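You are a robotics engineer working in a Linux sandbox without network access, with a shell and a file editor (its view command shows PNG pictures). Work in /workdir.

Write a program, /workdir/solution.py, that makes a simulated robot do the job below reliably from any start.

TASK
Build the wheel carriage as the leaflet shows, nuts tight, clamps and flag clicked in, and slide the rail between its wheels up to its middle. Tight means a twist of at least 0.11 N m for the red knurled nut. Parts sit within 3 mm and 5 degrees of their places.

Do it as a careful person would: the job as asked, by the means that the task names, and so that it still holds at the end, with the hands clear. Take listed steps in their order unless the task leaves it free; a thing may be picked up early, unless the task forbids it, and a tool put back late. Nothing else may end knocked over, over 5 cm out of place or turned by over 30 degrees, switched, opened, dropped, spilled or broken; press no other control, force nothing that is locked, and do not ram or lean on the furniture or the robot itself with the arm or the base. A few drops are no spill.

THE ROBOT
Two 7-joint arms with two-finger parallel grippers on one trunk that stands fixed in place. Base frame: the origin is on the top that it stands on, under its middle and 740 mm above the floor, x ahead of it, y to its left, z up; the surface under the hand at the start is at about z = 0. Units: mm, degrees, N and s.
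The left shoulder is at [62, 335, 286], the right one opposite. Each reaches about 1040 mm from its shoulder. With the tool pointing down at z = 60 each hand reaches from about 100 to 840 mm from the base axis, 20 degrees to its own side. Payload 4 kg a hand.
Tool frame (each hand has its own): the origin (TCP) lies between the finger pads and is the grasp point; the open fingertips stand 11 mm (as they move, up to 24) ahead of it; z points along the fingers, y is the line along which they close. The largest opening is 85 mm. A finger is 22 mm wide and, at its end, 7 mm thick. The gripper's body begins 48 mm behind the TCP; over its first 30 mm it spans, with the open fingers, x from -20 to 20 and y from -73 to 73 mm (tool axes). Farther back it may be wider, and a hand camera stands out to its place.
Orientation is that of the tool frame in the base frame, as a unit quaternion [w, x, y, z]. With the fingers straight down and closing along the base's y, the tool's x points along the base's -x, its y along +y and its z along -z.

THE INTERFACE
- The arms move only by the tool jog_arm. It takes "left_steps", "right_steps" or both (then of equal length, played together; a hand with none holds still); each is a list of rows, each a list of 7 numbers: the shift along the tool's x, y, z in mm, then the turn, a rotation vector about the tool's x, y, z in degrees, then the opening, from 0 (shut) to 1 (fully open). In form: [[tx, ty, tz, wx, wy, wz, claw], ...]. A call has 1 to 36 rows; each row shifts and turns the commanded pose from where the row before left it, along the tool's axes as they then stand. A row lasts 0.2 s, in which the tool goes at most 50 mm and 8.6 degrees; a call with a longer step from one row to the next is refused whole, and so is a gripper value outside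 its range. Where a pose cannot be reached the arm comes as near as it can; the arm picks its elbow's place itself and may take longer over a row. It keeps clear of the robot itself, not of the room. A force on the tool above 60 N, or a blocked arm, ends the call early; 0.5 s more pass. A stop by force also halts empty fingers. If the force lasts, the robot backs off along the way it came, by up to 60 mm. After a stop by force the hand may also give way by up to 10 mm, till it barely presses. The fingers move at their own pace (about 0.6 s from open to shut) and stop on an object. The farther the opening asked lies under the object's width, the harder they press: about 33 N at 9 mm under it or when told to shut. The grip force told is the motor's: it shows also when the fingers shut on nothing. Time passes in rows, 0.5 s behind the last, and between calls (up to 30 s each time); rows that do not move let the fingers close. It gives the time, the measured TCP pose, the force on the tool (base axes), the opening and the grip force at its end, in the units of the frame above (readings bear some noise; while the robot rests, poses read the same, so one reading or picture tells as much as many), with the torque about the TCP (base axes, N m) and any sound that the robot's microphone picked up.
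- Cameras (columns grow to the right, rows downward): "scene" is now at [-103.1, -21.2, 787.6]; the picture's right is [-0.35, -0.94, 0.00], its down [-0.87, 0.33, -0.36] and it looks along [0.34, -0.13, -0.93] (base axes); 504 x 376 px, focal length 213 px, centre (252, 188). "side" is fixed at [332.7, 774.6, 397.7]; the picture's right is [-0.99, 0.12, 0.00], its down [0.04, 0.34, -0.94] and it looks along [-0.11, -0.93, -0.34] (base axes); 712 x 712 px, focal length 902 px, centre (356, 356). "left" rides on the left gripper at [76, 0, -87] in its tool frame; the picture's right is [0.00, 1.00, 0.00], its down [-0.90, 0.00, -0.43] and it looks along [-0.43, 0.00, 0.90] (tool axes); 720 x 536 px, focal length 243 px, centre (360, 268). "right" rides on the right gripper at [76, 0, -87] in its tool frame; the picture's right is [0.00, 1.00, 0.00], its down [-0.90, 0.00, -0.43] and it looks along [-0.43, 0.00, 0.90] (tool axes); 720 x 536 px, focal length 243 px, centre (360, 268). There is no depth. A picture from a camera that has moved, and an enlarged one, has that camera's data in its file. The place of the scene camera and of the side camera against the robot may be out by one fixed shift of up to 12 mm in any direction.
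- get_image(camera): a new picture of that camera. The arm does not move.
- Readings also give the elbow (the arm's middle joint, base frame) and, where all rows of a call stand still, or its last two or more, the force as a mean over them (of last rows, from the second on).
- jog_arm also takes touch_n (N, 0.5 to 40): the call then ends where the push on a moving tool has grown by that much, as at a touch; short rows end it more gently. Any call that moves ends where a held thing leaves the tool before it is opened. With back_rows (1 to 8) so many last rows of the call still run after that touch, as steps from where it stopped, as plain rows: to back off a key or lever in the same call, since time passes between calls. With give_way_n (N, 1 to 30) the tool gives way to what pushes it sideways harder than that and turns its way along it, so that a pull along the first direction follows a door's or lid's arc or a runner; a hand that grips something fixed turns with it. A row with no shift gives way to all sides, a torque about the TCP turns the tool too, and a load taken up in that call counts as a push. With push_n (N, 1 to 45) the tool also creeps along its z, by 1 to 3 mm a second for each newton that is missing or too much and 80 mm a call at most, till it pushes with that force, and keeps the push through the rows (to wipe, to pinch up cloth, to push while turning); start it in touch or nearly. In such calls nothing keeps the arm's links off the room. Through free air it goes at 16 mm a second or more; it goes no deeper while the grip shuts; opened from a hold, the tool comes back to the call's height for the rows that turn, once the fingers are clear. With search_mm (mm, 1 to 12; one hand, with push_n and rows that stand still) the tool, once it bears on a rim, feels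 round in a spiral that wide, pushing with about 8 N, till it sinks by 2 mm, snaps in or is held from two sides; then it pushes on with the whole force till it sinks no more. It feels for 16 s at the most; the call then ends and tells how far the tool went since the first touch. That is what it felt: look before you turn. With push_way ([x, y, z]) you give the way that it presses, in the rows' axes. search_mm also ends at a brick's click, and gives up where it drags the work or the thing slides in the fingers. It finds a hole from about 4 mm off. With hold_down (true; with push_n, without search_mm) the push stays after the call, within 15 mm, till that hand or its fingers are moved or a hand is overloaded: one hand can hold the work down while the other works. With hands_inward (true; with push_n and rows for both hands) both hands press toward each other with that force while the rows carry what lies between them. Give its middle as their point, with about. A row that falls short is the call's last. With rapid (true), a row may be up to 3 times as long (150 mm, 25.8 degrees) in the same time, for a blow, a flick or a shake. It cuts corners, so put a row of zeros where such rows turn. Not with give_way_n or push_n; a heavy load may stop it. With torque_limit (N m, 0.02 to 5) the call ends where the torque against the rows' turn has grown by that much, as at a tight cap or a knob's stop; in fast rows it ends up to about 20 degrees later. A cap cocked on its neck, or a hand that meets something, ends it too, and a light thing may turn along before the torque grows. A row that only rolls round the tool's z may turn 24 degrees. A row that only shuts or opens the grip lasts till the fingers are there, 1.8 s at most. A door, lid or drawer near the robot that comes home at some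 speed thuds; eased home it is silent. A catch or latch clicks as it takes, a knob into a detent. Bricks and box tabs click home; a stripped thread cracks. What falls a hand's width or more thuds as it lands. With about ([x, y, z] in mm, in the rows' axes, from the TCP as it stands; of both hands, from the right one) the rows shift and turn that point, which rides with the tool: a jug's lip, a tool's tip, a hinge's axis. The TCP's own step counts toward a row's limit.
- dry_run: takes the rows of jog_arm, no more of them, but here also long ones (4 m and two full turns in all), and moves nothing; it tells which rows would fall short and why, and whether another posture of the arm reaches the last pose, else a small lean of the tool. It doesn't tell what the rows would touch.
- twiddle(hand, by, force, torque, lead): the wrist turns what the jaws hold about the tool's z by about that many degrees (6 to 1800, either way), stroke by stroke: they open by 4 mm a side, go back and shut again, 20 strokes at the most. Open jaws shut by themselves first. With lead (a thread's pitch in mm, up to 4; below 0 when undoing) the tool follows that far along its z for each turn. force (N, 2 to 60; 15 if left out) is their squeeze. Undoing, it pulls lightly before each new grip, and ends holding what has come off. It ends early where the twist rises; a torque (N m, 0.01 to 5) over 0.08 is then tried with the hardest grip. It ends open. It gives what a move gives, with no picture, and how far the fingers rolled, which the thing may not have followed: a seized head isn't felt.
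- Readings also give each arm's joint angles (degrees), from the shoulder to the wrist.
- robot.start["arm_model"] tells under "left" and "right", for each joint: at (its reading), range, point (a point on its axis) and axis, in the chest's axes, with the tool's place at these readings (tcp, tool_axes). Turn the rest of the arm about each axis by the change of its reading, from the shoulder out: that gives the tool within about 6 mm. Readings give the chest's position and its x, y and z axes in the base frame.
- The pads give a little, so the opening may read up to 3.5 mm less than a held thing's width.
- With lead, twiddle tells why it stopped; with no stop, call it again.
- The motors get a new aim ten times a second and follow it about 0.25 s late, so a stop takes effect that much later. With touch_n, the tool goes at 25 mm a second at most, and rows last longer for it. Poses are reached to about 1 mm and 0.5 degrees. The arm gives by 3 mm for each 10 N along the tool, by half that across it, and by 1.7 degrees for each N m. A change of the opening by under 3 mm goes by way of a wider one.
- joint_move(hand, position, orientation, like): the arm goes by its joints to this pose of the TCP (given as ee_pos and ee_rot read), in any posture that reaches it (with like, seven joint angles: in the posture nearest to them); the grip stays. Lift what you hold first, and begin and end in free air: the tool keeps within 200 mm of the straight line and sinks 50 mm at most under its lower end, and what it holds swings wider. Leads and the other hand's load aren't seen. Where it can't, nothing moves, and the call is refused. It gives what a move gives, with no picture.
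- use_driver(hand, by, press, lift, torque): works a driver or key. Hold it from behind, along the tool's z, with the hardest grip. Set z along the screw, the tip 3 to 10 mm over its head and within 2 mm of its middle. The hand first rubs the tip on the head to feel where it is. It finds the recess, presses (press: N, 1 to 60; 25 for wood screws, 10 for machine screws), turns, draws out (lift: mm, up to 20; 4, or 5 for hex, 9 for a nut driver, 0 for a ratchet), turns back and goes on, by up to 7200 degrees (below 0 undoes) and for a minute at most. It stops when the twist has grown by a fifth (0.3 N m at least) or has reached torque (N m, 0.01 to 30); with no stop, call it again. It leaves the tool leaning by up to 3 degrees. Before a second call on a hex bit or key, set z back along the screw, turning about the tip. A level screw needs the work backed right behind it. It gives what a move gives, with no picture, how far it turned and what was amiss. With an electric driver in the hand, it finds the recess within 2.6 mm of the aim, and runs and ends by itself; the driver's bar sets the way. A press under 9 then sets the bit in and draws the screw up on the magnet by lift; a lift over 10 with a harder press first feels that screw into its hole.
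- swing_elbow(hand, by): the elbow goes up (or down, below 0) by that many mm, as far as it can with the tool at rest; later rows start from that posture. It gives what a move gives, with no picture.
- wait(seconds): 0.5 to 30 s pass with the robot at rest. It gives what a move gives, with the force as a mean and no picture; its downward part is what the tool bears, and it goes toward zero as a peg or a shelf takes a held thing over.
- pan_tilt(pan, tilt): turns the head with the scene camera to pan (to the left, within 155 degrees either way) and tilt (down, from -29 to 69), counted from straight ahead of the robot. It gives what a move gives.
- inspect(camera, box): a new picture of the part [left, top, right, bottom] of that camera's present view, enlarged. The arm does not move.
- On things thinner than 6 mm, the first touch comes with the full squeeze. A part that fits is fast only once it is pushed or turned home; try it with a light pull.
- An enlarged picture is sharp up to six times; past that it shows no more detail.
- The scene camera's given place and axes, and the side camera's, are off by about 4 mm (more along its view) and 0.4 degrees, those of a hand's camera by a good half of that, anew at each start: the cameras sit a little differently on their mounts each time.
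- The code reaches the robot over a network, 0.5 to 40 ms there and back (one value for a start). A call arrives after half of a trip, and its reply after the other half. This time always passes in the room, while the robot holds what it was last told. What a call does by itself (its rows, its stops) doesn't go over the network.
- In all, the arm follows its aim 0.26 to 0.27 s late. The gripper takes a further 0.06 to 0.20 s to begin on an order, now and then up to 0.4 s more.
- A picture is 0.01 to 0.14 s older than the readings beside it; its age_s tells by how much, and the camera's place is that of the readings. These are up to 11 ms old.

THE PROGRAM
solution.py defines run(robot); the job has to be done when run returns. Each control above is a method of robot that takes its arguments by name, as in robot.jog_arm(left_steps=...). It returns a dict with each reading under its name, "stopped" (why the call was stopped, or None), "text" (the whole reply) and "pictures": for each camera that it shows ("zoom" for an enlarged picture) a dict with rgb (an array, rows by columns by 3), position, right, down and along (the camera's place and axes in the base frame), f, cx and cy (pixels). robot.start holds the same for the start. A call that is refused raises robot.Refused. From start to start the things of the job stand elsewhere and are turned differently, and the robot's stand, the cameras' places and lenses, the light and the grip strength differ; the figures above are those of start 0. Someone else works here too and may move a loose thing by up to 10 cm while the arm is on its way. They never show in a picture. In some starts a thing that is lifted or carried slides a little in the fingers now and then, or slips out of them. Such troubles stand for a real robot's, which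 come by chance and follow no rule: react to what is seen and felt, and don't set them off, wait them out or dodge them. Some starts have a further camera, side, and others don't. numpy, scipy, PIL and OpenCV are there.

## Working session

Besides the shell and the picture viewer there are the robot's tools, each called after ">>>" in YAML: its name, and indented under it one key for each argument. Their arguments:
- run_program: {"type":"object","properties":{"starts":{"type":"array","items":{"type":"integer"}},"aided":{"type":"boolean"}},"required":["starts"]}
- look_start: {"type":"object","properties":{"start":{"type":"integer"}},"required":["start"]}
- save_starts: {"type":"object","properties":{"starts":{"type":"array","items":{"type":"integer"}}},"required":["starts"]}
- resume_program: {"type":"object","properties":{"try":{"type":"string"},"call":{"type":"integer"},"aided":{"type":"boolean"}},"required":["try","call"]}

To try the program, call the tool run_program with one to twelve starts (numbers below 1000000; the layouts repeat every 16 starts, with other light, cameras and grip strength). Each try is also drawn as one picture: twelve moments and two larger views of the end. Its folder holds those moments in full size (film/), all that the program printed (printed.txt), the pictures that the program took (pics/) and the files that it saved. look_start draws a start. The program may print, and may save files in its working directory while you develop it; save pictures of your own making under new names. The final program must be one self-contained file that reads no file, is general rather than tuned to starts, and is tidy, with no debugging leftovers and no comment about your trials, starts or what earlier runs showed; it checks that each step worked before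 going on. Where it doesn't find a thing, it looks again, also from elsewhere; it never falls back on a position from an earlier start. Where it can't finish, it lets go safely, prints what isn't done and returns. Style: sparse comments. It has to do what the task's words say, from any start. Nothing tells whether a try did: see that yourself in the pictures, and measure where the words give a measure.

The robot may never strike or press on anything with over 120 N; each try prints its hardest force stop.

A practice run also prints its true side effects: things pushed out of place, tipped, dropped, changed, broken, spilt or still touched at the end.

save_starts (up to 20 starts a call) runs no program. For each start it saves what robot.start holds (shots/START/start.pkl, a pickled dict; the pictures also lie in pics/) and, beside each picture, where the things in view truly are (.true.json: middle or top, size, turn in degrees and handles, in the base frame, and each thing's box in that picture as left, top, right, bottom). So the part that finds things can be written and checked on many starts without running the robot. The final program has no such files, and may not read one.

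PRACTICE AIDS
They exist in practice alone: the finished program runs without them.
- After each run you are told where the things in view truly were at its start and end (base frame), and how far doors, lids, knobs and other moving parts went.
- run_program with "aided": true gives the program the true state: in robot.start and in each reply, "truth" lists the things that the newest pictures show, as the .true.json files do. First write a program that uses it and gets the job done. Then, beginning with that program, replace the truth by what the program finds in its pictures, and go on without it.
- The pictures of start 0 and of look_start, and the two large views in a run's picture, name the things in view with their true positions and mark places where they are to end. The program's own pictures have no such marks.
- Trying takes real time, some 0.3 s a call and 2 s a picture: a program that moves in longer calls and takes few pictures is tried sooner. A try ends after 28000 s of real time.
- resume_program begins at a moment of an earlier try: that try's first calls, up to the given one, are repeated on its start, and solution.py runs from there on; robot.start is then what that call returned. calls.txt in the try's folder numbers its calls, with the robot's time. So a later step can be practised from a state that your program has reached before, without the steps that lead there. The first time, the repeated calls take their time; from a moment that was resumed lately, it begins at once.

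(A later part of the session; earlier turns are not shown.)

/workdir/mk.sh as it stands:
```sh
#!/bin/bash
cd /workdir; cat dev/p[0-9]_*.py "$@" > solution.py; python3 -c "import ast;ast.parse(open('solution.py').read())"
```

```bash
cd /workdir && cat dev/p5_cell.py dev/p6_handling.py | head -c 29500
```

```text
# ---------------------------------------------------------------- getting about

Option = collections.namedtuple("Option", "price arm poses opening part hold grip", defaults=[None] * 4)


def bolt_shapes(lows):
    return [lathe((2.55, low), (2.55, BOLT_TIP - 1), (1.55, BOLT_TIP), corners=16, centre=b)
            for b, low in zip(BOLTS, lows) if low < BOLT_TIP]


def shortage(have, want):
    return np.maximum(want - have, 0) / want


class Cell:
    """The two arms, what stands round them, and how they get about. One arm works while the other is parked."""

    def __init__(self, robot):
        self.robot = robot
        self.arms = [Arm(robot, "right"), Arm(robot, "left")]
        self.trunk, self.furniture = trunk(self.arms), []
        self.things, self.held = [], None
        self.wanted = {kind: kind.count for kind in KINDS}
        self.jig, self.fixtures = None, []
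        self.built, self.tops, self.carriage_height = [], [16.0] * 3, 68

    def known(self, only=None):
        """The loose parts: the likeliest of those seen. Where two kinds claim a spot, the plainer one has it."""
        chosen = []
        for thing in sorted(self.things, key=lambda thing: (not thing.examined, KINDS.index(thing.kind), -thing.score)):
            if sum(other.kind is thing.kind for other in chosen) < self.wanted[thing.kind] and not any(map(thing.meets, chosen)):
                chosen.append(thing)
        return [thing for thing in chosen if only in (None, thing.kind)]

    def mounted(self):
        """The parts that are built in; built has them in the carriage's frame."""
        return [Thing(thing.kind, self.arm.carriage @ thing.pose) for thing in self.built]

    def at_jig(self, point, reach):
        return Solid(self.jig, 124, 100, 300).gap(np.r_[point[:2], 150]) < reach

    def surroundings(self, but=None):
        loose = [thing.solid for thing in self.known() if thing is not but and thing is not self.held]
        return [*self.trunk, *self.furniture, *self.fixtures, Solid(self.jig, 124, 100, 5.5), *loose]

    def solids(self, but=None):
        """Everything that stands in the way, with the carriage as one block."""
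        return [*self.surroundings(but), Solid(self.jig, 92, 70, self.carriage_height)]

    def carriage_solids(self, thing, bolt=None):
        """The same with the carriage in detail, but for the bolt that the fingers straddle."""
        C = self.arm.carriage
        guides = [Solid(C @ shift(a * u, b * v), length, width, 20) for a in (1, -1) for b in (1, -1)
                  for u, v, length, width in ((43, 26, 5, 18), (36.5, 32, 12, 5))]
        bolts = [post(C @ shift(*b), 2.6, BOLT_TIP) for k, b in enumerate(BOLTS) if k != bolt]
        return [*self.surroundings(thing), Solid(C, 80, 58, 16), *guides, *bolts, *(other.solid for other in self.mounted())]

    def shape(self, arm):
        hand = hand_shape(round(max(arm.opening, arm.width)))
        if self.held is None or arm is not self.arm:
            return hand
        points = moved(inv(self.held.hold), self.held.kind.skin)
        return np.vstack([hand, np.c_[points, np.zeros(len(points))]])

    def routes(self, arm, goal, least):
        """Ways to a pose on which the hand stays clear, the lowest first."""
        start, solids, shape = arm.aim, self.solids(), self.shape(arm)
        wanted = min(15, gaps(solids, [start, goal], shape).min() - 3)
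        for via in ([], [self.jig[:3, 3]]):
            for height in [h for h in (0, 115, 150, 200, 260, 340, 400) if h >= least]:
                a, b = (arm.within_reach(raised(T, height - T[2, 3])) if height > T[2, 3] else T for T in (start, goal))
                middle = [arm.within_reach(downward([*p[:2], max(height, 150)], bearing(p - arm.shoulder))) for p in via]
                poses = arm.steps(start, a, 30) + [a] if a is not start else []
                for p, q in itertools.pairwise([a, *middle, b]):
                    poses += arm.sweep(p, q)
                poses += [b] + arm.steps(b, goal, 30) if b is not goal else []
                halves = [arm.steps(p, q, 20)[0] for p, q in itertools.pairwise([start, *poses])]
                if gaps(solids, poses + halves, shape).min() >= wanted:
                    yield poses

    def elbow_room(self, arm, joints):
        return gaps(self.furniture, [shift()], arm.links(joints))[0]

    def first_leg(self, arm, poses):
        """The part of a way that can be gone before the elbow has to be lifted. None if lifting would not do."""
        def fine(joints):
            return arm.leeway(joints) > 2 and self.elbow_room(arm, joints) >= room and abs(joints[2]) < twist

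        room, twist = min(25, self.elbow_room(arm, arm.joints) - 3), max(50, abs(arm.joints[2]) + 10)
        joints, lifts = arm.joints, []
        for k, (last, T) in enumerate(itertools.pairwise([arm.aim, *poses])):
            joints = arm.track(joints, T)
            if not fine(joints):
                joints = arm.track(arm.posture(last)[0], T)
                lifts.append(k)
                if not fine(joints) or len(lifts) > 3:
                    return None
        return poses[:max(lifts[0] - 3, 0)] if lifts else poses

    def right_elbow(self, arm, swing=True):
        """Brings the elbow up: by a move of the joints at a height where there is room for it, else by a swing."""
        solids, shape = self.solids(), self.shape(arm)
        for height in (190, 280, 400):
            top = arm.within_reach(raised(arm.aim, max(height - arm.aim[2, 3], 0)))
            rise = arm.steps(arm.aim, top, 30)
            line = np.linspace(functools.reduce(arm.track, rise, arm.joints), arm.posture(top)[0], 12)
            if (arm.leeway(line[0]) > 0 and gaps(solids, rise, shape).min() > min(10, gaps(solids, [arm.aim], shape)[0] - 3)
                    and gaps(solids, [arm.chain(joints)[2] for joints in line], shape).min() > 25
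                    and min(self.elbow_room(arm, joints) for joints in line) > min(15, self.elbow_room(arm, arm.joints) - 3)
                    and not arm.follow(rise) and arm.jump(top)):
                return
        if swing:
            arm.swing_elbow()

    def go(self, goal, then=(), arm=None):
        """Takes an arm to a pose from which it can go on through the poses then. False if there is no way."""
        arm, heights = arm or self.arm, [0, 150, 260]
        if abs(arm.joints[2]) > 35:
            self.right_elbow(arm)
        for _ in range(6):
            ways = (poses[:-1] + arm.steps([arm.aim, *poses][-2], goal, 12, 4) for poses in self.routes(arm, goal, heights[0]))
            way, leg = next(((way, leg) for way in ways if (leg := self.first_leg(arm, way)) is not None), (None, None))
            if way is None:
                return False
            if leg and not arm.can_follow(leg):
                del heights[0]
                if not heights:
                    return False
                continue
            arm.parked = False
            if leg and (stopped := arm.follow(leg, 1)):
                raise Trouble(f"the {arm.side} arm was stopped on its way: {stopped}")
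            if leg is way:
                arm.settle(1.5)
                return not then or arm.can_follow(list(then))
            self.right_elbow(arm)
        return False

    def unfold(self, arm):
        """An arm that stands bent the other way round is brought into the usual posture."""
        if arm.joints[1] < 0 and abs(wrap(arm.joints[0] - arm.posture(arm.pose)[0][0])) > 90:
            arm.line(raised(arm.aim, 400 - arm.aim[2, 3]))
            self.right_elbow(arm)

    def park(self, arm):
        if arm.parked:
            return
        spots = [downward([*(arm.shoulder + 230 * heading(a))[:2], 400], a) for a in arm.sign * np.array([80, 55, 30, 0, -25, -45, -60])]
        room = gaps(self.furniture, spots, hand_shape(85))
        if not any(self.go(spots[k], arm=arm) for k in np.argsort(-room, kind="stable") if room[k] > 15):
            raise Trouble(f"the {arm.side} arm finds no way to its rest")
        if abs(arm.joints[2]) > 12:
            self.right_elbow(arm, swing=False)
        arm.parked, arm.rest = True, arm.aim[:3, 3]

    def use(self, arm):
        if arm is not self.arm:
            self.park(self.arm)
            self.arm = arm

    def usable(self):
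        return [self.arm] if self.held else [arm for arm in self.arms if arm.carriage is not None]

    def effort(self, arm, poses, change=2.5):
        """A price for working through these poses, or None if the arm cannot."""
        margin = min(arm.posture(T)[1] for T in poses)
        if margin < 0:
            return None
        turning = abs(wrap(bearing(poses[0][:2, 0]) - bearing(arm.aim[:2, 0])))
        other = self.arms[arm is self.arms[0]]
        apart = min(norm((arm.reach(T) + arm.shoulder - other.rest)[:2]) for T in poses)
        return 2 * shortage(margin, 25) + 12 * shortage(apart, 170) + (turning / 400 if arm is self.arm else change)

    def take_best(self, options):
        """Goes to the first pose of the cheapest option that is within reach."""
        for _ in range(10):
            if not options:
                break
            best = min(options, key=lambda option: option.price)
            self.use(best.arm)
            best.arm.opening = best.opening or best.arm.opening
            if self.go(best.poses[0], best.poses[1:]):
                return best

            def likeness(other):
                return (other.arm is best.arm) * (0.3 + 3 * np.exp(-norm(rotvec(inv(other.poses[0]) @ best.poses[0])) / 25))

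            options = [other._replace(price=other.price + likeness(other)) for other in options if other is not best]
        return None

    def view_from(self, point, distance, yaw=None, aside=40.0, arms=None):
        """Brings a hand camera to bear on a point, from the side of yaw if that can be."""
        options = []
        for arm in arms or self.usable():
            outward = bearing(point - arm.shoulder)
            poses = [(abs(swing) / 25 + (0 if yaw is None else abs(wrap(a - yaw)) / 25),
                      shift(*point) @ turn(*swing * heading(outward + 90)) @ downward([0, 0, 0], a) @ shift(-aside, 0, -distance))
                     for a in (yaw or 0) + np.arange(0, 360, 30) for swing in (0, -12, 12, -25, 25, -38)]
            poses = [(price + effort, T) for price, T in poses if (effort := self.effort(arm, [T])) is not None]
            if poses:
                room = gaps(self.solids(), [T for _, T in poses], self.shape(arm))
                options += [Option(price + 3 * shortage(gap, 25), arm, [T]) for (price, T), gap in zip(poses, room) if gap > 5]
        return self.take_best(options) is not None

    def find_workplace(self):
        picture = self.robot.start["pictures"]["scene"]
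        for pan in (-25, 25, 0, None):
            view = View(picture)
            self.jig = find_jig(view, np.array([400, 0]), (340, 600), 4)
            self.furniture = None if self.jig is None else find_furniture(view, self.jig)
            if self.furniture:
                return
            if pan is not None:
                for arm in self.arms:
                    arm.follow(arm.sweep(arm.aim, arm.within_reach(at(arm.aim, [*(arm.aim[:2, 3] + arm.shoulder[:2]) / 2, 480]))))
                self.robot.pan_tilt(pan=pan, tilt=65)
                picture = self.robot.get_image(camera="scene")["pictures"]["scene"]
        raise Trouble("the jig and the leaflet are not to be seen")

    def calibrate(self, arm):
        """Finds the jig and how the arm's camera sits, from pictures taken round the jig."""
        views, outward = [], bearing(self.jig[:3, 3] - arm.shoulder)
        for yaw, distance, aside in ((110, 135, 60), (35, 110, 15), (-35, 135, 60), (-110, 110, 15)):
            if self.view_from(self.jig[:3, 3] + 20 * UP, distance, outward + arm.sign * -yaw, aside, [arm]):
                views.append(arm.look(self.jig[:3, 3] + 15 * UP, 200))
                if len(views) == 1:
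                    seen = find_jig(views[0], self.jig[:2, 3], (110, 110), 1.5)
                    self.jig = self.jig if seen is None else seen
        if len(views) < 3:
            return False

        def adjust(x):
            for view in views:
                view.correct(x[3:])

        def best_fit(shape, starts, reaches):
            return max((fit_edges(views, shape, lambda x: level(x[0], x[1], 0, x[2]), x, reaches,
                                  lambda x: np.r_[x[3:6] / 5, x[6:] / 0.6], adjust=adjust) for x in starts), key=lambda fit: fit[1])

        base, bolts = ([JIG_BASE], "grey"), (bolt_shapes([16] * 3), "light")
        x, _ = best_fit([base], [np.r_[(self.jig[:3, 3] + aside)[:2], bearing(self.jig[:2, 0]), np.zeros(6)]
                                 for aside in (np.zeros(3), *disc(5, 0, 4))], (8, 5, 2.5, 1))
        x, share = best_fit([base, bolts], [x, x + 180 * np.eye(9)[2]], (2.5, 1.5, 1, 0.5))
        if share < 0.5:
            return False
        arm.camera_error = x[3:]
        arm.bench = bench_tint(tints(views[0].rgb))
        arm.carriage = arm.home = level(x[0], x[1], 0, x[2])
        self.jig = level(x[0], x[1], 0, wrap(x[2] + 90, 180) - 90)
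        return True


# ---------------------------------------------------------------- finding and holding parts

PAD = 11.0
MOST_LEAN = 60.0
Place = collections.namedtuple("Place", "paths solids floor")
Place.__doc__ = """Where a part is to go: its poses on each way there, what stands near, and the lowest level for the fingertips."""


class Slipped(Trouble):
    """The part has left the fingers."""


def pads_on_face(grip, angle, floors):
    """Lays the pads on a part's faces, turned by an angle about the closing line, with their tips above the floors.

    A floor is the row (normal, -level) in the part's frame. Gives the tool's pose in that frame and a price.
    """
    T = downward([0, 0, 0], grip.direction, angle)
    x, y, z = T[:3, :3].T
    middle = grip.along * heading(grip.direction) + (grip.low + grip.high) / 2 * UP
    face = np.array([a * grip.length * heading(grip.direction) + b * (grip.high - grip.low) * UP
                     for a, b in itertools.product(np.linspace(-0.5, 0.5, 9), repeat=2)])
    aside = np.arange(-9, 9.1)
    depth = np.full(len(aside), (face @ z).max() + 2)
    for *normal, offset in floors:
        height = (middle + aside[:, None] * x) @ normal + offset - PAD * abs(x @ normal) - (grip.width / 2 + 8) * abs(y @ normal)
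        depth = np.minimum(depth, height / -(z @ normal))
    covered = (ramp(PAD - abs(face @ x - aside[:, None]), 0, 2) * ramp(depth[:, None] - face @ z, 0, 2)).mean(1)
    k = np.argmax(covered - 0.02 * abs(aside))
    tips = middle + aside[k] * x + depth[k] * z
    return at(T, tips - tip_length(grip.width) * z), grip.price + 2 * (1 - covered[k]) + 40 * max(0.3 - covered[k], 0)


def floor_in(pose, height):
    """A level of the room in a part's frame."""
    return pose[2] - [0, 0, 0, height]


class Handler(Cell):
    """Finds loose parts, picks them up and puts them down."""

    def __init__(self, robot):
        super().__init__(robot)
        self.tray, self.bad_grasps = None, []
        self.span = self.grasped = self.source = self.lost = None

    def floors(self, kind, point, slack=8.0):
        """The levels on which a part within slack of a point may rest."""
        if self.at_jig(point, 10):
            C = self.arm.carriage
            solids = [Solid(self.jig, 124, 100, 5.2), Solid(C, 80, 58, 16), *(thing.solid for thing in self.mounted()),
                      *(post(C @ shift(*b), 0, BOLT_TIP) for b in BOLTS if kind in (PLATE, NUT))]
            tops = [(round(solid.corners[:, 2].max()), solid.gap(np.r_[point[:2], solid.corners[:, 2].mean()], 99)) for solid in solids]
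            least = max((top for top, gap in tops if gap < 3 - slack and top < BOLT_TIP), default=0)
            return sorted({top for top, gap in [*tops, (0, 0)] if gap < slack + 25 * kind.large and top >= least})
        if kind is PLATE:
            return [15, 0]
        if self.tray is None:
            return [5.5, 0] if kind in (CLAMP, FLAG) else [0]
        return [5.5] if self.tray.gap(np.r_[point[:2], 2]) < 0 else [0]

    def look_for(self, kind, point, span):
        """A picture round a point. Near the jig, what could be taken for a part of this kind is painted out."""
        view, C = self.arm.look(point, span), self.arm.carriage
        layers = [(body, thing.kind is PLATE and kind.grey) for thing in self.mounted() for body in thing.bodies
                  if kind.grey or thing.kind.cue == kind.cue]
        if kind.grey:
            layers = [(moved(self.jig, block(123.4, 99.3, 0, 5.2, 4)), True), *((moved(self.jig, body), False) for body in JIG_SCREWS),
                      (moved(C, block(90, 68, 5, 16)), True), (moved(C, oblong(78, 56, 16)), True),
                      *layers, *((moved(C, body), False) for body in bolt_shapes(self.tops))]
        if layers and self.at_jig(point, 30):
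            view.erase(layers, kind is WHEEL)
        return view

    def add(self, found):
        for thing in found:
            rivals = [other for other in self.things if other.kind is thing.kind and thing.meets(other)]
            if norm((thing.middle - self.jig[:3, 3])[:2]) < 600 and all(thing.score > other.score for other in rivals):
                self.things = [other for other in self.things if other not in rivals] + [thing]

    def scan(self, point, yaw=None):
        """Notes the parts that lie on the bench round a point."""
        if self.view_from(point, 230, yaw):
            covers = [solid.corners for solid in (*self.trunk, *self.furniture[:1], Solid(self.jig, 84, 62, 64))]
            for aim in (point, point + 80 * self.arm.aim[:3, 0]):
                self.add(spot(self.arm.look(aim, 340), [kind for kind in KINDS if self.wanted[kind]], covers, self.floors))
            if self.wanted[RAIL] and not self.known(RAIL):
                self.add(spot(self.arm.picture(), [RAIL], covers, self.floors))

    def scan_jig(self, kind, yaw):
        """Notes the parts of a kind that lie on the jig or right beside it."""
        point = self.jig[:3, 3] + 20 * UP
        self.arm.opening = FULL_OPENING
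        if self.view_from(point, 150 + 60 * kind.large, yaw, 60):
            found = spot(self.look_for(kind, point, 200 + 2 * kind.size[0]), [kind], [], self.floors, 0.4)
            self.add(thing for thing in found if self.at_jig(thing.middle, 15 + kind.radius))

    def lookouts(self, wider=False):
        """Points round the jig from above which the bench is seen."""
        cells = [(-230, -110), (-230, 110), (0, 110), (230, 110), (230, -110), (0, -110)]
        if wider:
            cells = [(115, 0), (400, 0), (400, 240), (-115, 0), (-400, 0), (-400, 240), (-400, -240), (-115, -240), (115, -240), (400, -240)]
        return [moved(self.jig, [u, v, 0]) for u, v in cells]

    def survey(self):
        for point in self.lookouts():
            self.scan(point)
        plate = self.find(PLATE)
        if plate.pose[2, 3] > 10:
            frame = level(*plate.pose[:2, 3], 0, bearing(plate.pose[:2, 0]))
            self.tray = Solid(frame @ shift(36), 160, 70, 5.5)
            self.fixtures = [self.tray, Solid(frame, 60, 40, 15),
                             *(Solid(frame @ shift(u, v), 10, 12, 12) for u, v in ((65, -16), (100, -16), (82, 20)))]

    def examine(self, thing):
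        """Looks at a part from close by, and from a second side unless it plainly lies flat. It may turn out to be another."""
        kind, near, views, seen = thing.kind, thing.middle, [], None
        self.arm.opening, cramped = max(self.arm.opening, 36), self.at_jig(near, 10)
        distance = max(130 if kind.large else 90, (self.carriage_height + 50 - near[2]) * cramped)
        for _ in range(2):
            yaw = bearing(self.arm.aim[:2, 0]) + 90 * np.sign(-self.arm.sign * self.arm.joints[6] or 1) if views else None
            if not any(self.view_from(near, distance + more, yaw, 20 * cramped, [self.arm] if views else None) for more in (0, 50, 100)):
                break
            views.append(self.look_for(kind, near, max(3 * kind.radius, 80)))
            seen = locate(views, kind, near, self.floors)
            if not cramped:
                if seen is None or (kind.large or kind.ring and seen.tilt < 1) and seen.score > SURE + 0.35 * (kind is PLATE):
                    break
                near = seen.middle
        if seen is None:
            return False
        if kind.grey and seen.score < SURE and not cramped:
            rivals = [locate(views, other, near, self.floors) for other in KINDS if other.grey and other is not kind and self.wanted[other]]
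            seen = max(filter(None, [seen, *rivals]), key=lambda one: one.score)
        thing.kind, thing.pose, thing.score, thing.examined = seen.kind, seen.pose, 1 + seen.score, True
        return seen.kind is kind

    def searches(self, kind):
        """Looks round, a picture at a time: first where the last part fell, then on the jig and ever farther off."""
        yaw, fell = bearing(self.arm.aim[:2, 0]), [self.lost.middle * [1, 1, 0]] if self.lost and self.lost.kind is kind else []
        yield from (self.scan(point) for point in fell if not self.at_jig(point, 20))
        yield self.scan_jig(kind, None)
        points = self.lookouts()
        while points:
            yield self.scan(points.pop(np.argmin([norm(point - self.arm.aim[:3, 3]) for point in points])))
        yield self.scan_jig(kind, yaw + 90)
        yield from (self.scan(point) for point in self.lookouts(wider=True))
        yield self.scan_jig(kind, yaw - 90)
        yield from (self.scan(point, bearing(point) + 90) for point in self.lookouts())

    def find(self, kind):
        """A loose part of a kind, seen from close by. Where parts are missing, they are searched for."""
        failures = []
        for searched, _ in enumerate(itertools.chain([None], self.searches(kind))):
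            while len(known := self.known(kind)) == self.wanted[kind] or known and searched >= 9:
                thing = min(known, key=lambda thing: norm(thing.middle - self.jig[:3, 3]))
                near = thing.middle
                repeated = sum(norm((near - other)[:2]) < 12 for other in failures)
                if repeated < 2 + searched // 10 and self.examine(thing):
                    self.lost = None
                    return thing
                if thing.kind is kind:
                    self.things.remove(thing)
                    failures.append(near)
                    if not repeated and len(failures) < 4 and not self.at_jig(near, 10):
                        self.scan(near * [1, 1, 0])
        raise Trouble(f"no {kind.name} is to be found")

    def holds(self, thing, place):
        """The ways to hold a part where it lies and at a place, as (price, poses that it may count as, hold, grip)."""
        kind, goal, found = thing.kind, place.paths[0][-1], []
        copies = kind.copies(thing.pose)
        grips = kind.grips + [grip._replace(price=grip.price + 3, along=grip.along + aside)
                              for grip in kind.grips for aside in (-6, 6) if not kind.large]
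        for poses, grip in itertools.product([copies] if thing.tilt < 0.1 else [[T] for T in copies], grips):
            pose, own = poses[0], np.array([0, 0, 1, -grip.lowest])
            if abs(pose[2, :3] @ heading(grip.direction + 90)) > 0.3 + 0.2 * kind.large:
                continue
            floors = [floor_in(pose, 1.2), own if thing.tilt < 20 else floor_in(pose, kind.bottom(pose) + 1.2),
                      own if place.floor is None else floor_in(goal, place.floor)]
            for angle in np.arange(-180, 180, 11.25):
                way = downward([0, 0, 0], grip.direction, angle)[:3, 2]
                leans = np.array([angle_between(T[:3, :3] @ way, -UP) for T in (pose, goal)])
                if leans.max() < MOST_LEAN:
                    hold, price = pads_on_face(grip, angle, floors)
                    found.append((price + leans.mean() / 9 + leans[1] / 20 * (place.floor is None), poses, hold, grip))
        return sorted(found, key=lambda one: one[0])

    def ways(self, paths, hold, opening, solids, change, slack=0.0):
        """The options of taking a hand along one of a part's paths."""
        options, shape = [], hand_shape(round(opening))
        for path in paths:
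            poses = [T @ hold for T in path]
            efforts = [(arm, effort) for arm in self.usable() if (effort := self.effort(arm, poses, change)) is not None]
            if efforts and (gap := gaps(solids, [raised(T, slack) for T in poses], shape, 5).min()) > -slack / 2:
                options += [Option(effort + 3 * shortage(gap, 5), arm, poses, part=path[-1]) for arm, effort in efforts]
        return options

    def grasps(self, thing, place):
        """The options of picking a part up so that the same hand can bring it to a place."""
        options, cramped = [], self.at_jig(thing.middle, 25 + 30 * thing.kind.large)
        solids = self.carriage_solids(thing) if cramped else self.solids(but=thing)
        body = np.c_[thing.kind.skin, np.zeros(len(thing.kind.skin))]
        for price, poses, hold, grip in self.holds(thing, place):
            if price > min((option.price + 1.5 for option in options), default=22):
                break
            picks, backs = [], (90, 60, 40, 20, 0) if cramped else (35, 0)
            paths = [[shift(*-back * (T @ hold)[:3, 2]) @ raised(T, 12 + 6 * cramped) for back in backs] + [T] for T in poses]
            paths = [path for path in paths if not cramped or gaps(solids, path[:-1], body).min() > -1.5]
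            for room, extra in ((14, 0), (8, 1), (4, 4)):
                picks += [way._replace(price=way.price + extra, opening=grip.width + room)
                          for way in self.ways(paths, hold, grip.width + room, solids, 2.5)]
                if min((way.price for way in picks), default=9) < 1:
                    break
            puts = self.ways(place.paths, hold, grip.width + 8, place.solids, 0.2) if picks else []
            for pick in picks:
                if onward := [put.price for put in puts if put.arm is pick.arm]:
                    again = sum(3 * np.exp(-norm(rotvec(inv(T) @ pick.poses[-1])) / 30)
                                for T in self.bad_grasps if norm(T[:3, 3] - pick.poses[-1][:3, 3]) < 20)
                    options.append(pick._replace(price=price + pick.price + min(onward) + again, hold=hold, grip=grip))
        return options

    def bench_place(self, thing, rest, drop=0.0):
        """Free spots on the bench, within easy reach, where a part can be put down."""
        spots = [self.jig @ shift(u, v) for u in range(-280, 281, 35) for v in range(-175, 176, 35)]
        room = gaps(self.solids(but=thing), spots, np.c_[disc(thing.kind.radius + 8, 3, 16), np.zeros(16)], 20)
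        prices = [4 * shortage(gap, FAR) + norm(T[:3, 3] - thing.middle) / 200 + norm(T[:3, 3] - self.jig[:3, 3]) / 200
                  + 8 * shortage(min(norm((T[:3, 3] - arm.shoulder)[:2]) for arm in self.arms), 300) + 50 * (gap < 10)
                  for T, gap in zip(spots, room)]
        chosen = []
        for k in np.argsort(prices):
            if len(chosen) < 3 and all(norm(spots[k][:3, 3] - T[:3, 3]) > 100 for T in chosen):
                chosen.append(spots[k])
        ends = [raised(T, drop) @ turn(z=yaw) @ rest for T in chosen for yaw in range(0, 360, 30)]
        return Place([[raised(T, 25), T] for T in ends], self.solids(but=thing), 1.2)

    def pick(self, thing, options):
        """Closes the fingers on a part and lifts it."""
        kind, best = thing.kind, self.take_best(options)
        if best is None:
            raise Trouble(f"the {kind.name} cannot be reached")
        arm, (above, *_, near, grasp), grip = best.arm, best.poses, best.grip
        touched = arm.follow(arm.steps(above, near, 5) + arm.steps(near, grasp, 3), 2, touch_n=5)
        if touched and arm.pose[2, 3] > grasp[2, 3] + 2:
            self.bad_grasps += [grasp, grasp @ turn(z=180)]
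            raise Trouble(f"the fingers met something above the {kind.name}")
        view = self.look_for(kind, thing.middle, max(2.4 * kind.radius, 45))
        share, pose = refit(view, kind, best.part, [np.zeros(3), *disc(2, 0, 4)], [1.5, 1.5, 0, 0, 0, 3 * bool(kind.period)], shift())
        if any(other.solid.gap(np.linspace(view.eye, thing.middle, 30)).min() < 0 for other in self.mounted()):
            pose = best.part
        elif share + presence(view, kind, pose) / 2 < 0.55 or norm(pose[:3, 3] - best.part[:3, 3]) > 4.5:
            raise Trouble(f"the {kind.name} is not between the fingers")
        part = inv(view.tool) @ pose
        middle, closing = moved(part, kind.middle), part[:3, :3] @ heading(grip.direction + 90)
        square = swing_to(closing, [0, np.sign(closing[1]), 0])
        self.grasped = arm.grip(0)
        if not grip.width - 4 < self.grasped < grip.width + 1.5:
            arm.grip(best.opening)
            raise Trouble(f"the fingers did not close on the {kind.name} as they should")
        self.things = [other for other in self.things if not thing.meets(other)]
        thing.hold = inv(shift(middle[0], 0, middle[2]) @ square @ shift(*-middle) @ part)
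        self.held, self.span, self.source = thing, grip.width, pose
        a
```

```bash
cd /workdir && cat dev/p5_cell.py dev/p6_handling.py | tail -c +29501; cat dev/log.py dev/trace.py dev/lg.sh
```

```text
rm.follow(arm.steps(arm.aim, near, 4) + arm.steps(near, above, 18))
        self.still_held()

    def still_held(self):
        thing = self.held
        thing.pose = self.arm.pose @ inv(thing.hold)
        if self.arm.width < self.grasped - 4:
            self.held, self.lost = None, thing
            raise Slipped(f"the {thing.kind.name} slipped out of the fingers")

    def regrip(self, pose):
        """Feels for the part that has just slipped at a pose below the hand, and holds it again if it is there."""
        arm, grasp = self.arm, pose @ self.lost.hold
        arm.grip(self.span + 10)
        arm.line(at(grasp, [*grasp[:2, 3], arm.aim[2, 3]]), 4, 1)
        if arm.line(grasp, 3, 1, touch_n=4) and arm.pose[2, 3] > grasp[2, 3] + 2:
            return False
        if abs(arm.grip(self.span - 5) - self.grasped) > 2:
            return False
        arm.grip(0)
        self.held, self.lost = self.lost, None
        self.still_held()
        return True

    def check_hold(self, view):
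        """Measures how the part sits in the fingers now."""
        thing, kind = self.held, self.held.kind
        pose, axes = view.tool @ inv(thing.hold), turn(z=bearing(view.tool[:2, 1]))
        share, seen = refine([view], kind, pose, [0.3, 1, 0, 0, 0, 0], axes)
        if norm(seen[:3, 3] - pose[:3, 3]) > 1 or share < 0.4:
            fits = [refine([view], kind, raised(pose, -sunk), [0.3, 0.7, 4, 4, 0, 0], axes) for sunk in (0, 3, 6)]
            slid = max(fits, key=lambda fit: fit[0] + presence(view, kind, fit[1]))
            share, seen = slid if slid[0] > max(share + 0.15, 0.55) else (share, seen)
        if share > 0.25:
            thing.hold = inv(seen) @ view.tool

    def carry(self, place):
        """Takes the held part to the start of one of a place's paths. Gives its pose at the end."""
        self.still_held()
        try:
            best = self.take_best(self.ways(place.paths, self.held.hold, self.span + 8, place.solids, 0, 3))
        finally:
            self.still_held()
        if best is None:
            raise Trouble(f"the {self.held.kind.name} cannot be brought to its place")
        return best.part

    def lower(self, pose, pace, force):
        """Takes the held part towards a pose till it touches. Gives the height that it then has above the pose."""
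        self.arm.line(pose @ self.held.hold, pace, 1, touch_n=force)
        self.still_held()
        return self.held.pose[2, 3] - pose[2, 3]

    def let_go(self, rise):
        self.arm.grip(self.span + 8)
        self.held = None
        self.arm.line(raised(self.arm.aim, rise), 15)

    def put_down(self, place):
        thing, pose = self.held, self.carry(place)
        self.check_hold(self.arm.look(thing.middle, max(2.4 * thing.kind.radius, 45)))
        self.lower(raised(pose, -3 * (thing.kind.bottom(pose) < 1)), 2, 3)
        self.let_go(45)
        thing.pose = raised(thing.pose, -thing.kind.bottom(thing.pose))
        self.things.append(thing)

    def relay(self, thing):
        """Grasps and a place on the bench that set a part upright, or else lay it where that can be done."""
        kind = thing.kind
        rest = kind.rests[int(thing.tilt > 135 and not kind.large)][0]
        places = [self.bench_place(thing, rest, drop) for drop in (0, 7)[:1 + kind.ring]]
        options, place = min(((self.grasps(thing, place), place) for place in places),
                             key=lambda one: min((option.price for option in one[0]), default=np.inf))
        for _, (pose, *_), hold, grip in self.holds(thing, places[-1])[:4]:
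            if options:
                break
            place = self.bench_place(thing, kind.resting(at(pose, [0, 0, 0])))
            if paths := [path for path in place.paths
                         if any(way.price < 1 for way in self.ways([path], hold, grip.width + 14, place.solids, 0, 1))]:
                place = place._replace(paths=paths)
                options = self.grasps(thing, place)
        return options, place

    def fetch(self, kind, place_for):
        """Picks up a part for a place. One that lies wrongly or out of the way is first put down elsewhere."""
        for _ in range(6):
            thing = self.find(kind)
            if kind.ring and kind is not NUT and thing.tilt > 150:
                thing.pose = thing.pose @ shift(*kind.middle) @ HEAD @ shift(*-kind.middle)
            if thing.tilt < 30 and (options := self.grasps(thing, place_for(thing))):
                return self.pick(thing, options)
            options, place = self.relay(thing)
            self.pick(thing, options)
            self.put_down(place)
        raise Trouble(f"the {kind.name} cannot be taken the right way up")

    def back_off(self):
        """Draws the hand clear and puts down what it holds."""
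        arm = self.arm
        if self.held is None:
            arm.grip(min(max(arm.opening, arm.width + 6), FULL_OPENING))
        arm.line(arm.within_reach(raised(arm.aim, max(125 - arm.aim[2, 3], 0))), 5, 1, touch_n=15)
        if self.held is not None:
            with contextlib.suppress(Trouble):
                self.put_down(self.bench_place(self.held, self.held.kind.rests[0][0]))
        if self.held is not None:
            self.put_down(Place([[raised(self.source, 25), self.source]], [], None))

# dev logging
import pickle as _pk, time as _time, os as _os, traceback as _tb
np.set_printoptions(precision=1, suppress=True, linewidth=200)
_LOG = open('log.txt', 'w', buffering=1)
_N = {'call': 0, 'pic': 0, 't': 0.0, 't0': _time.time()}
def log(*a):
    print(f"[{_N['call']} {_N['t']:.0f}s]", *a, file=_LOG)
def keep(name, view, **more):
    d = {k: v for k, v in view.__dict__.items() if k not in ('maps', 'rgb')}
    d['jpg'] = cv2.imencode('.png', view.rgb[..., ::-1])[1]; d.update(more)
    _pk.dump(d, open(name + '.pkl', 'wb'))
class Spy:
    def __init__(self, robot):
        self._r = robot; self.truth = None
    def __getattr__(self, name):
        f = getattr(self._r, name)
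        if name in ('start', 'Refused'): return f
        def call(**k):
            _N['call'] += 1
            try: r = f(**k)
            except Exception as e:
                log('REFUSED', name, str(e)[:200]); raise
            _N['t'] = r.get('time_s', _N['t'])
            if r.get('truth'): self.truth = r['truth']['things'] if isinstance(r['truth'], dict) else r['truth']
            t = r['text']
            if name == 'dry_run':
                if 'would fall short' in t: log('dry', list(k)[0], t[:260].replace('\n', ' '))
            else:
                extra = [l for l in t.split('\n') if l and not l.startswith(('left_', 'right_', 'chest', 'head', 'time_s', 'left joints', 'right joints'))]
                extra = [l for l in extra if "row's line" not in l]
                if extra and name not in ('inspect', 'get_image'): log(name, ' | '.join(extra)[:300])
            return r
        return call
def _traced(cls, name, after):
    f = getattr(cls, name)
    def g(self, *a, **k):
        r = f(self, *a, **k); after(self, r, *a, **k); return r
    setattr(cls, name, g)
def _pic(arm, view, *a, **k):
    _N['pic'] += 1; keep(f"v{_N['pic']:03d}", view, truth=arm.robot.truth, width=arm.width, side=arm.side, call=_N['call']); view.name = f"v{_N['pic']:03d}"
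_traced(Arm, 'picture', _pic)
def ps(T):
    s, y = swing_and_yaw(T); return f"{T[:3,3]} yaw {y:.0f} swing {norm(s):.0f}"
def _go(cell, r, goal, then=(), arm=None):
    a = arm or cell.arm
    log('go', a.side, ps(goal), r, 'off', a.pose[:3,3]-goal[:3,3], 'J', a.joints.round().astype(int))
_traced(Cell, 'go', _go)

# dev tracing
def _wrap(cls, name, before=None, after=None):
    f = getattr(cls, name)
    def g(self, *a, **k):
        s = before(self, *a, **k) if before else None
        r = f(self, *a, **k)
        if after: after(self, r, s, *a, **k)
        return r
    setattr(cls, name, g)
def _last(): return f"v{_N['pic']:03d}"
def _th(t): return f"{t.kind.name.split()[-1]} {t.middle} tilt {t.tilt:.0f} yaw {bearing(t.pose[:2,0]):.0f} sc {t.score:.2f}"
def _note(**k):
    with open('fits.pkl', 'ab') as f: _pk.dump(dict(view=_last(), **k), f)
_wrap(Handler, 'scan', after=lambda c, r, s, *a: log('scan', _last(), [len(c.known(k)) for k in KINDS]))
_wrap(Handler, 'examine', after=lambda c, r, s, t: (log('examine', _last(), r, _th(t)), _note(what='examine', kind=t.kind.name, pose=t.pose, ok=r)))
def _best(c, r, s, options):
    if r is None or r.hold is not None or r.part is not None:
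        log('best', None if r is None else f"{r.arm.side} price {r.price:.1f} {ps(r.poses[-1])} open {r.opening}", 'of', len(options))
_wrap(Cell, 'take_best', after=_best)
def _hold(t): return f"{moved(inv(t.hold), t.kind.middle)} r {rotvec(inv(t.hold) @ turn(x=180))}"
_wrap(Handler, 'pick', after=lambda c, r, s, t, o: log('picked', _last(), t.kind.name, 'w', c.grasped, c.arm.width, 'hold', _hold(t)))
def _ch(c, r, s, view):
    t = c.held; d = view.tool @ inv(t.hold) @ s @ inv(view.tool); p = moved(view.tool @ inv(s), t.kind.middle)
    log('hold', _last(), 'moved', (moved(d, p) - p) @ turn(z=bearing(view.tool[:2,1]))[:3,:3], f'{norm(rotvec(d)):.1f}deg', 'w', c.arm.width, 'shares', _S[:], 'pres %.2f' % presence(view, t.kind, view.tool @ inv(t.hold)))
    _note(what='hold', kind=t.kind.name, pose=view.tool @ inv(t.hold), old=view.tool @ inv(s))
_S = []
_fe = fit_edges
def fit_edges(*a, **k):
    r = _fe(*a, **k); _S.append(round(float(r[1]), 2)); return r
_wrap(Handler, 'check_hold', lambda c, v: (_S.clear(), c.held.hold)[1], _ch)
def _mc(c, r, s, view, by_plate):
    d = inv(s) @ c.arm.carriage; log('carriage', _last(), d[:2,3], f'{bearing(d[:2,0]):.1f}deg', _S[:]); _note(what='carriage', pose=c.arm.carriage, old=s, tops=list(c.tops), plate=by_plate)
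_wrap(Builder, 'measure_carriage', lambda c, *a: (_S.clear(), c.arm.carriage)[1], _mc)
_wrap(Handler, 'lower', after=lambda c, r, s, pose, pace, force: log(f'lower to {pose[2,3]:.1f} f{force}: +{r:.1f}', 'side', (c.held.pose-pose)[:2,3], 'F', np.array(c.arm.reply.get(c.arm.side + '_ft_force')), 'STOP' if c.arm.reply['stopped'] else ''))
_wrap(Cell, 'calibrate', after=lambda c, r, s, a: log('calibrate', a.side, r, c.jig[:2,3], a.camera_error, 'bias', a.bias))
_wrap(Arm, 'jump', after=lambda a, r, s, T: log('jump', a.side, r, s, a.joints.round()), before=lambda a, T: a.joints.round())
_wrap(Arm, 'swing_elbow', after=lambda a, r, s: log('SWING', a.side, a.joints.round()))
_wrap(Handler, 'back_off', before=lambda c: log('BACK OFF'))
_init = Trouble.__init__
def _ti(self, *a): _init(self, *a); log('TROUBLE', *a); _T.append(str(a[0])[-44:])
Trouble.__init__ = _ti; _T = []
_wrap(Builder, 'attempt', before=lambda c, step, *a: log('=====', step.__name__, *[getattr(x, 'name', x) for x in a if not isinstance(x, Arm)], f"real {_time.time()-_N['t0']:.0f}"))
def _save(c, step, *a):
    r = [x.reply for x in c.arms]
    for x in c.arms: x.reply = {'stopped': None}
    class P(_pk.Pickler):
        def persistent_id(self, o):
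            if isinstance(o, Kind): return ('kind', o.name)
            if isinstance(o, Spy): return ('robot', 0)
            if isinstance(o, type) and o.__name__ in ('Arm', 'Thing', 'Solid', 'Grip'): return ('cls', o.__name__)
    with open(f"state{_N['call']}.pkl", 'wb') as f: P(f).dump((_N['step'], c.__dict__))
    _N['step'] += 1
    for x, y in zip(c.arms, r): x.reply = y
_N['step'] = 0
_wrap(Builder, 'attempt', before=_save)
_run = run
def run(robot):
    try: _run(Spy(robot))
    except Exception:
        log(_tb.format_exc()); print(_tb.format_exc()[-500:])
    print(_N['call'], 'calls', round(_N['t']), 's; real', round(_time.time()-_N['t0']), _T[:8])
_wrap(Builder, 'has_caught', lambda c: _S.clear(), lambda c, r, s: log('caught', _last(), r, _S[:]))
_wrap(Builder, 'see_rail', after=lambda c, r, s: log('see rail', _last(), moved(inv(c.arm.carriage) @ r, RAIL.middle), rotvec(inv(c.arm.carriage) @ r), _S[-3:], 'C-jig', (inv(c.jig) @ c.arm.carriage)[:2, 3], round(wrap(bearing((inv(c.jig) @ c.arm.carriage)[:2, 0]), 180), 1)))
_wrap(Builder, 'check_rail', lambda c: c.held.hold, lambda c, r, s: log('rail hold', _last(), (s @ inv(c.held.hold))[:3, 3], rotvec(s @ inv(c.held.hold))))
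_wrap(Builder, 'see_deck', after=lambda c, r, s, v: log('see deck', _last(), (inv(raised(c.arm.home, DECK)) @ r)[:3, 3], rotvec(inv(c.arm.home) @ r)))
#!/bin/bash
# lg.sh RUN FROM TO [all]
f=$(ls -d /workdir/runs/*$1)/log.txt
awk -v a=$2 -v b=$3 '{n=substr($1,2)+0; if(n>=a && n<=b) print}' $f | if [ -z "$4" ]; then grep -v " go \| lower to\| carriage v\| hold v\| best \| jump \| dry \|BACK OFF\|left the tool" | awk '/ scan v| scan jig v[0-9]* \[\]/{n++; if(n>2) next; print; next} {n=0; print}'; else cat; fi | cut -c1-${W:-170}
```

```bash
cd /workdir && ./mk.sh dev/log.py dev/trace.py && wc -l solution.py
```

```text
2093 solution.py
```

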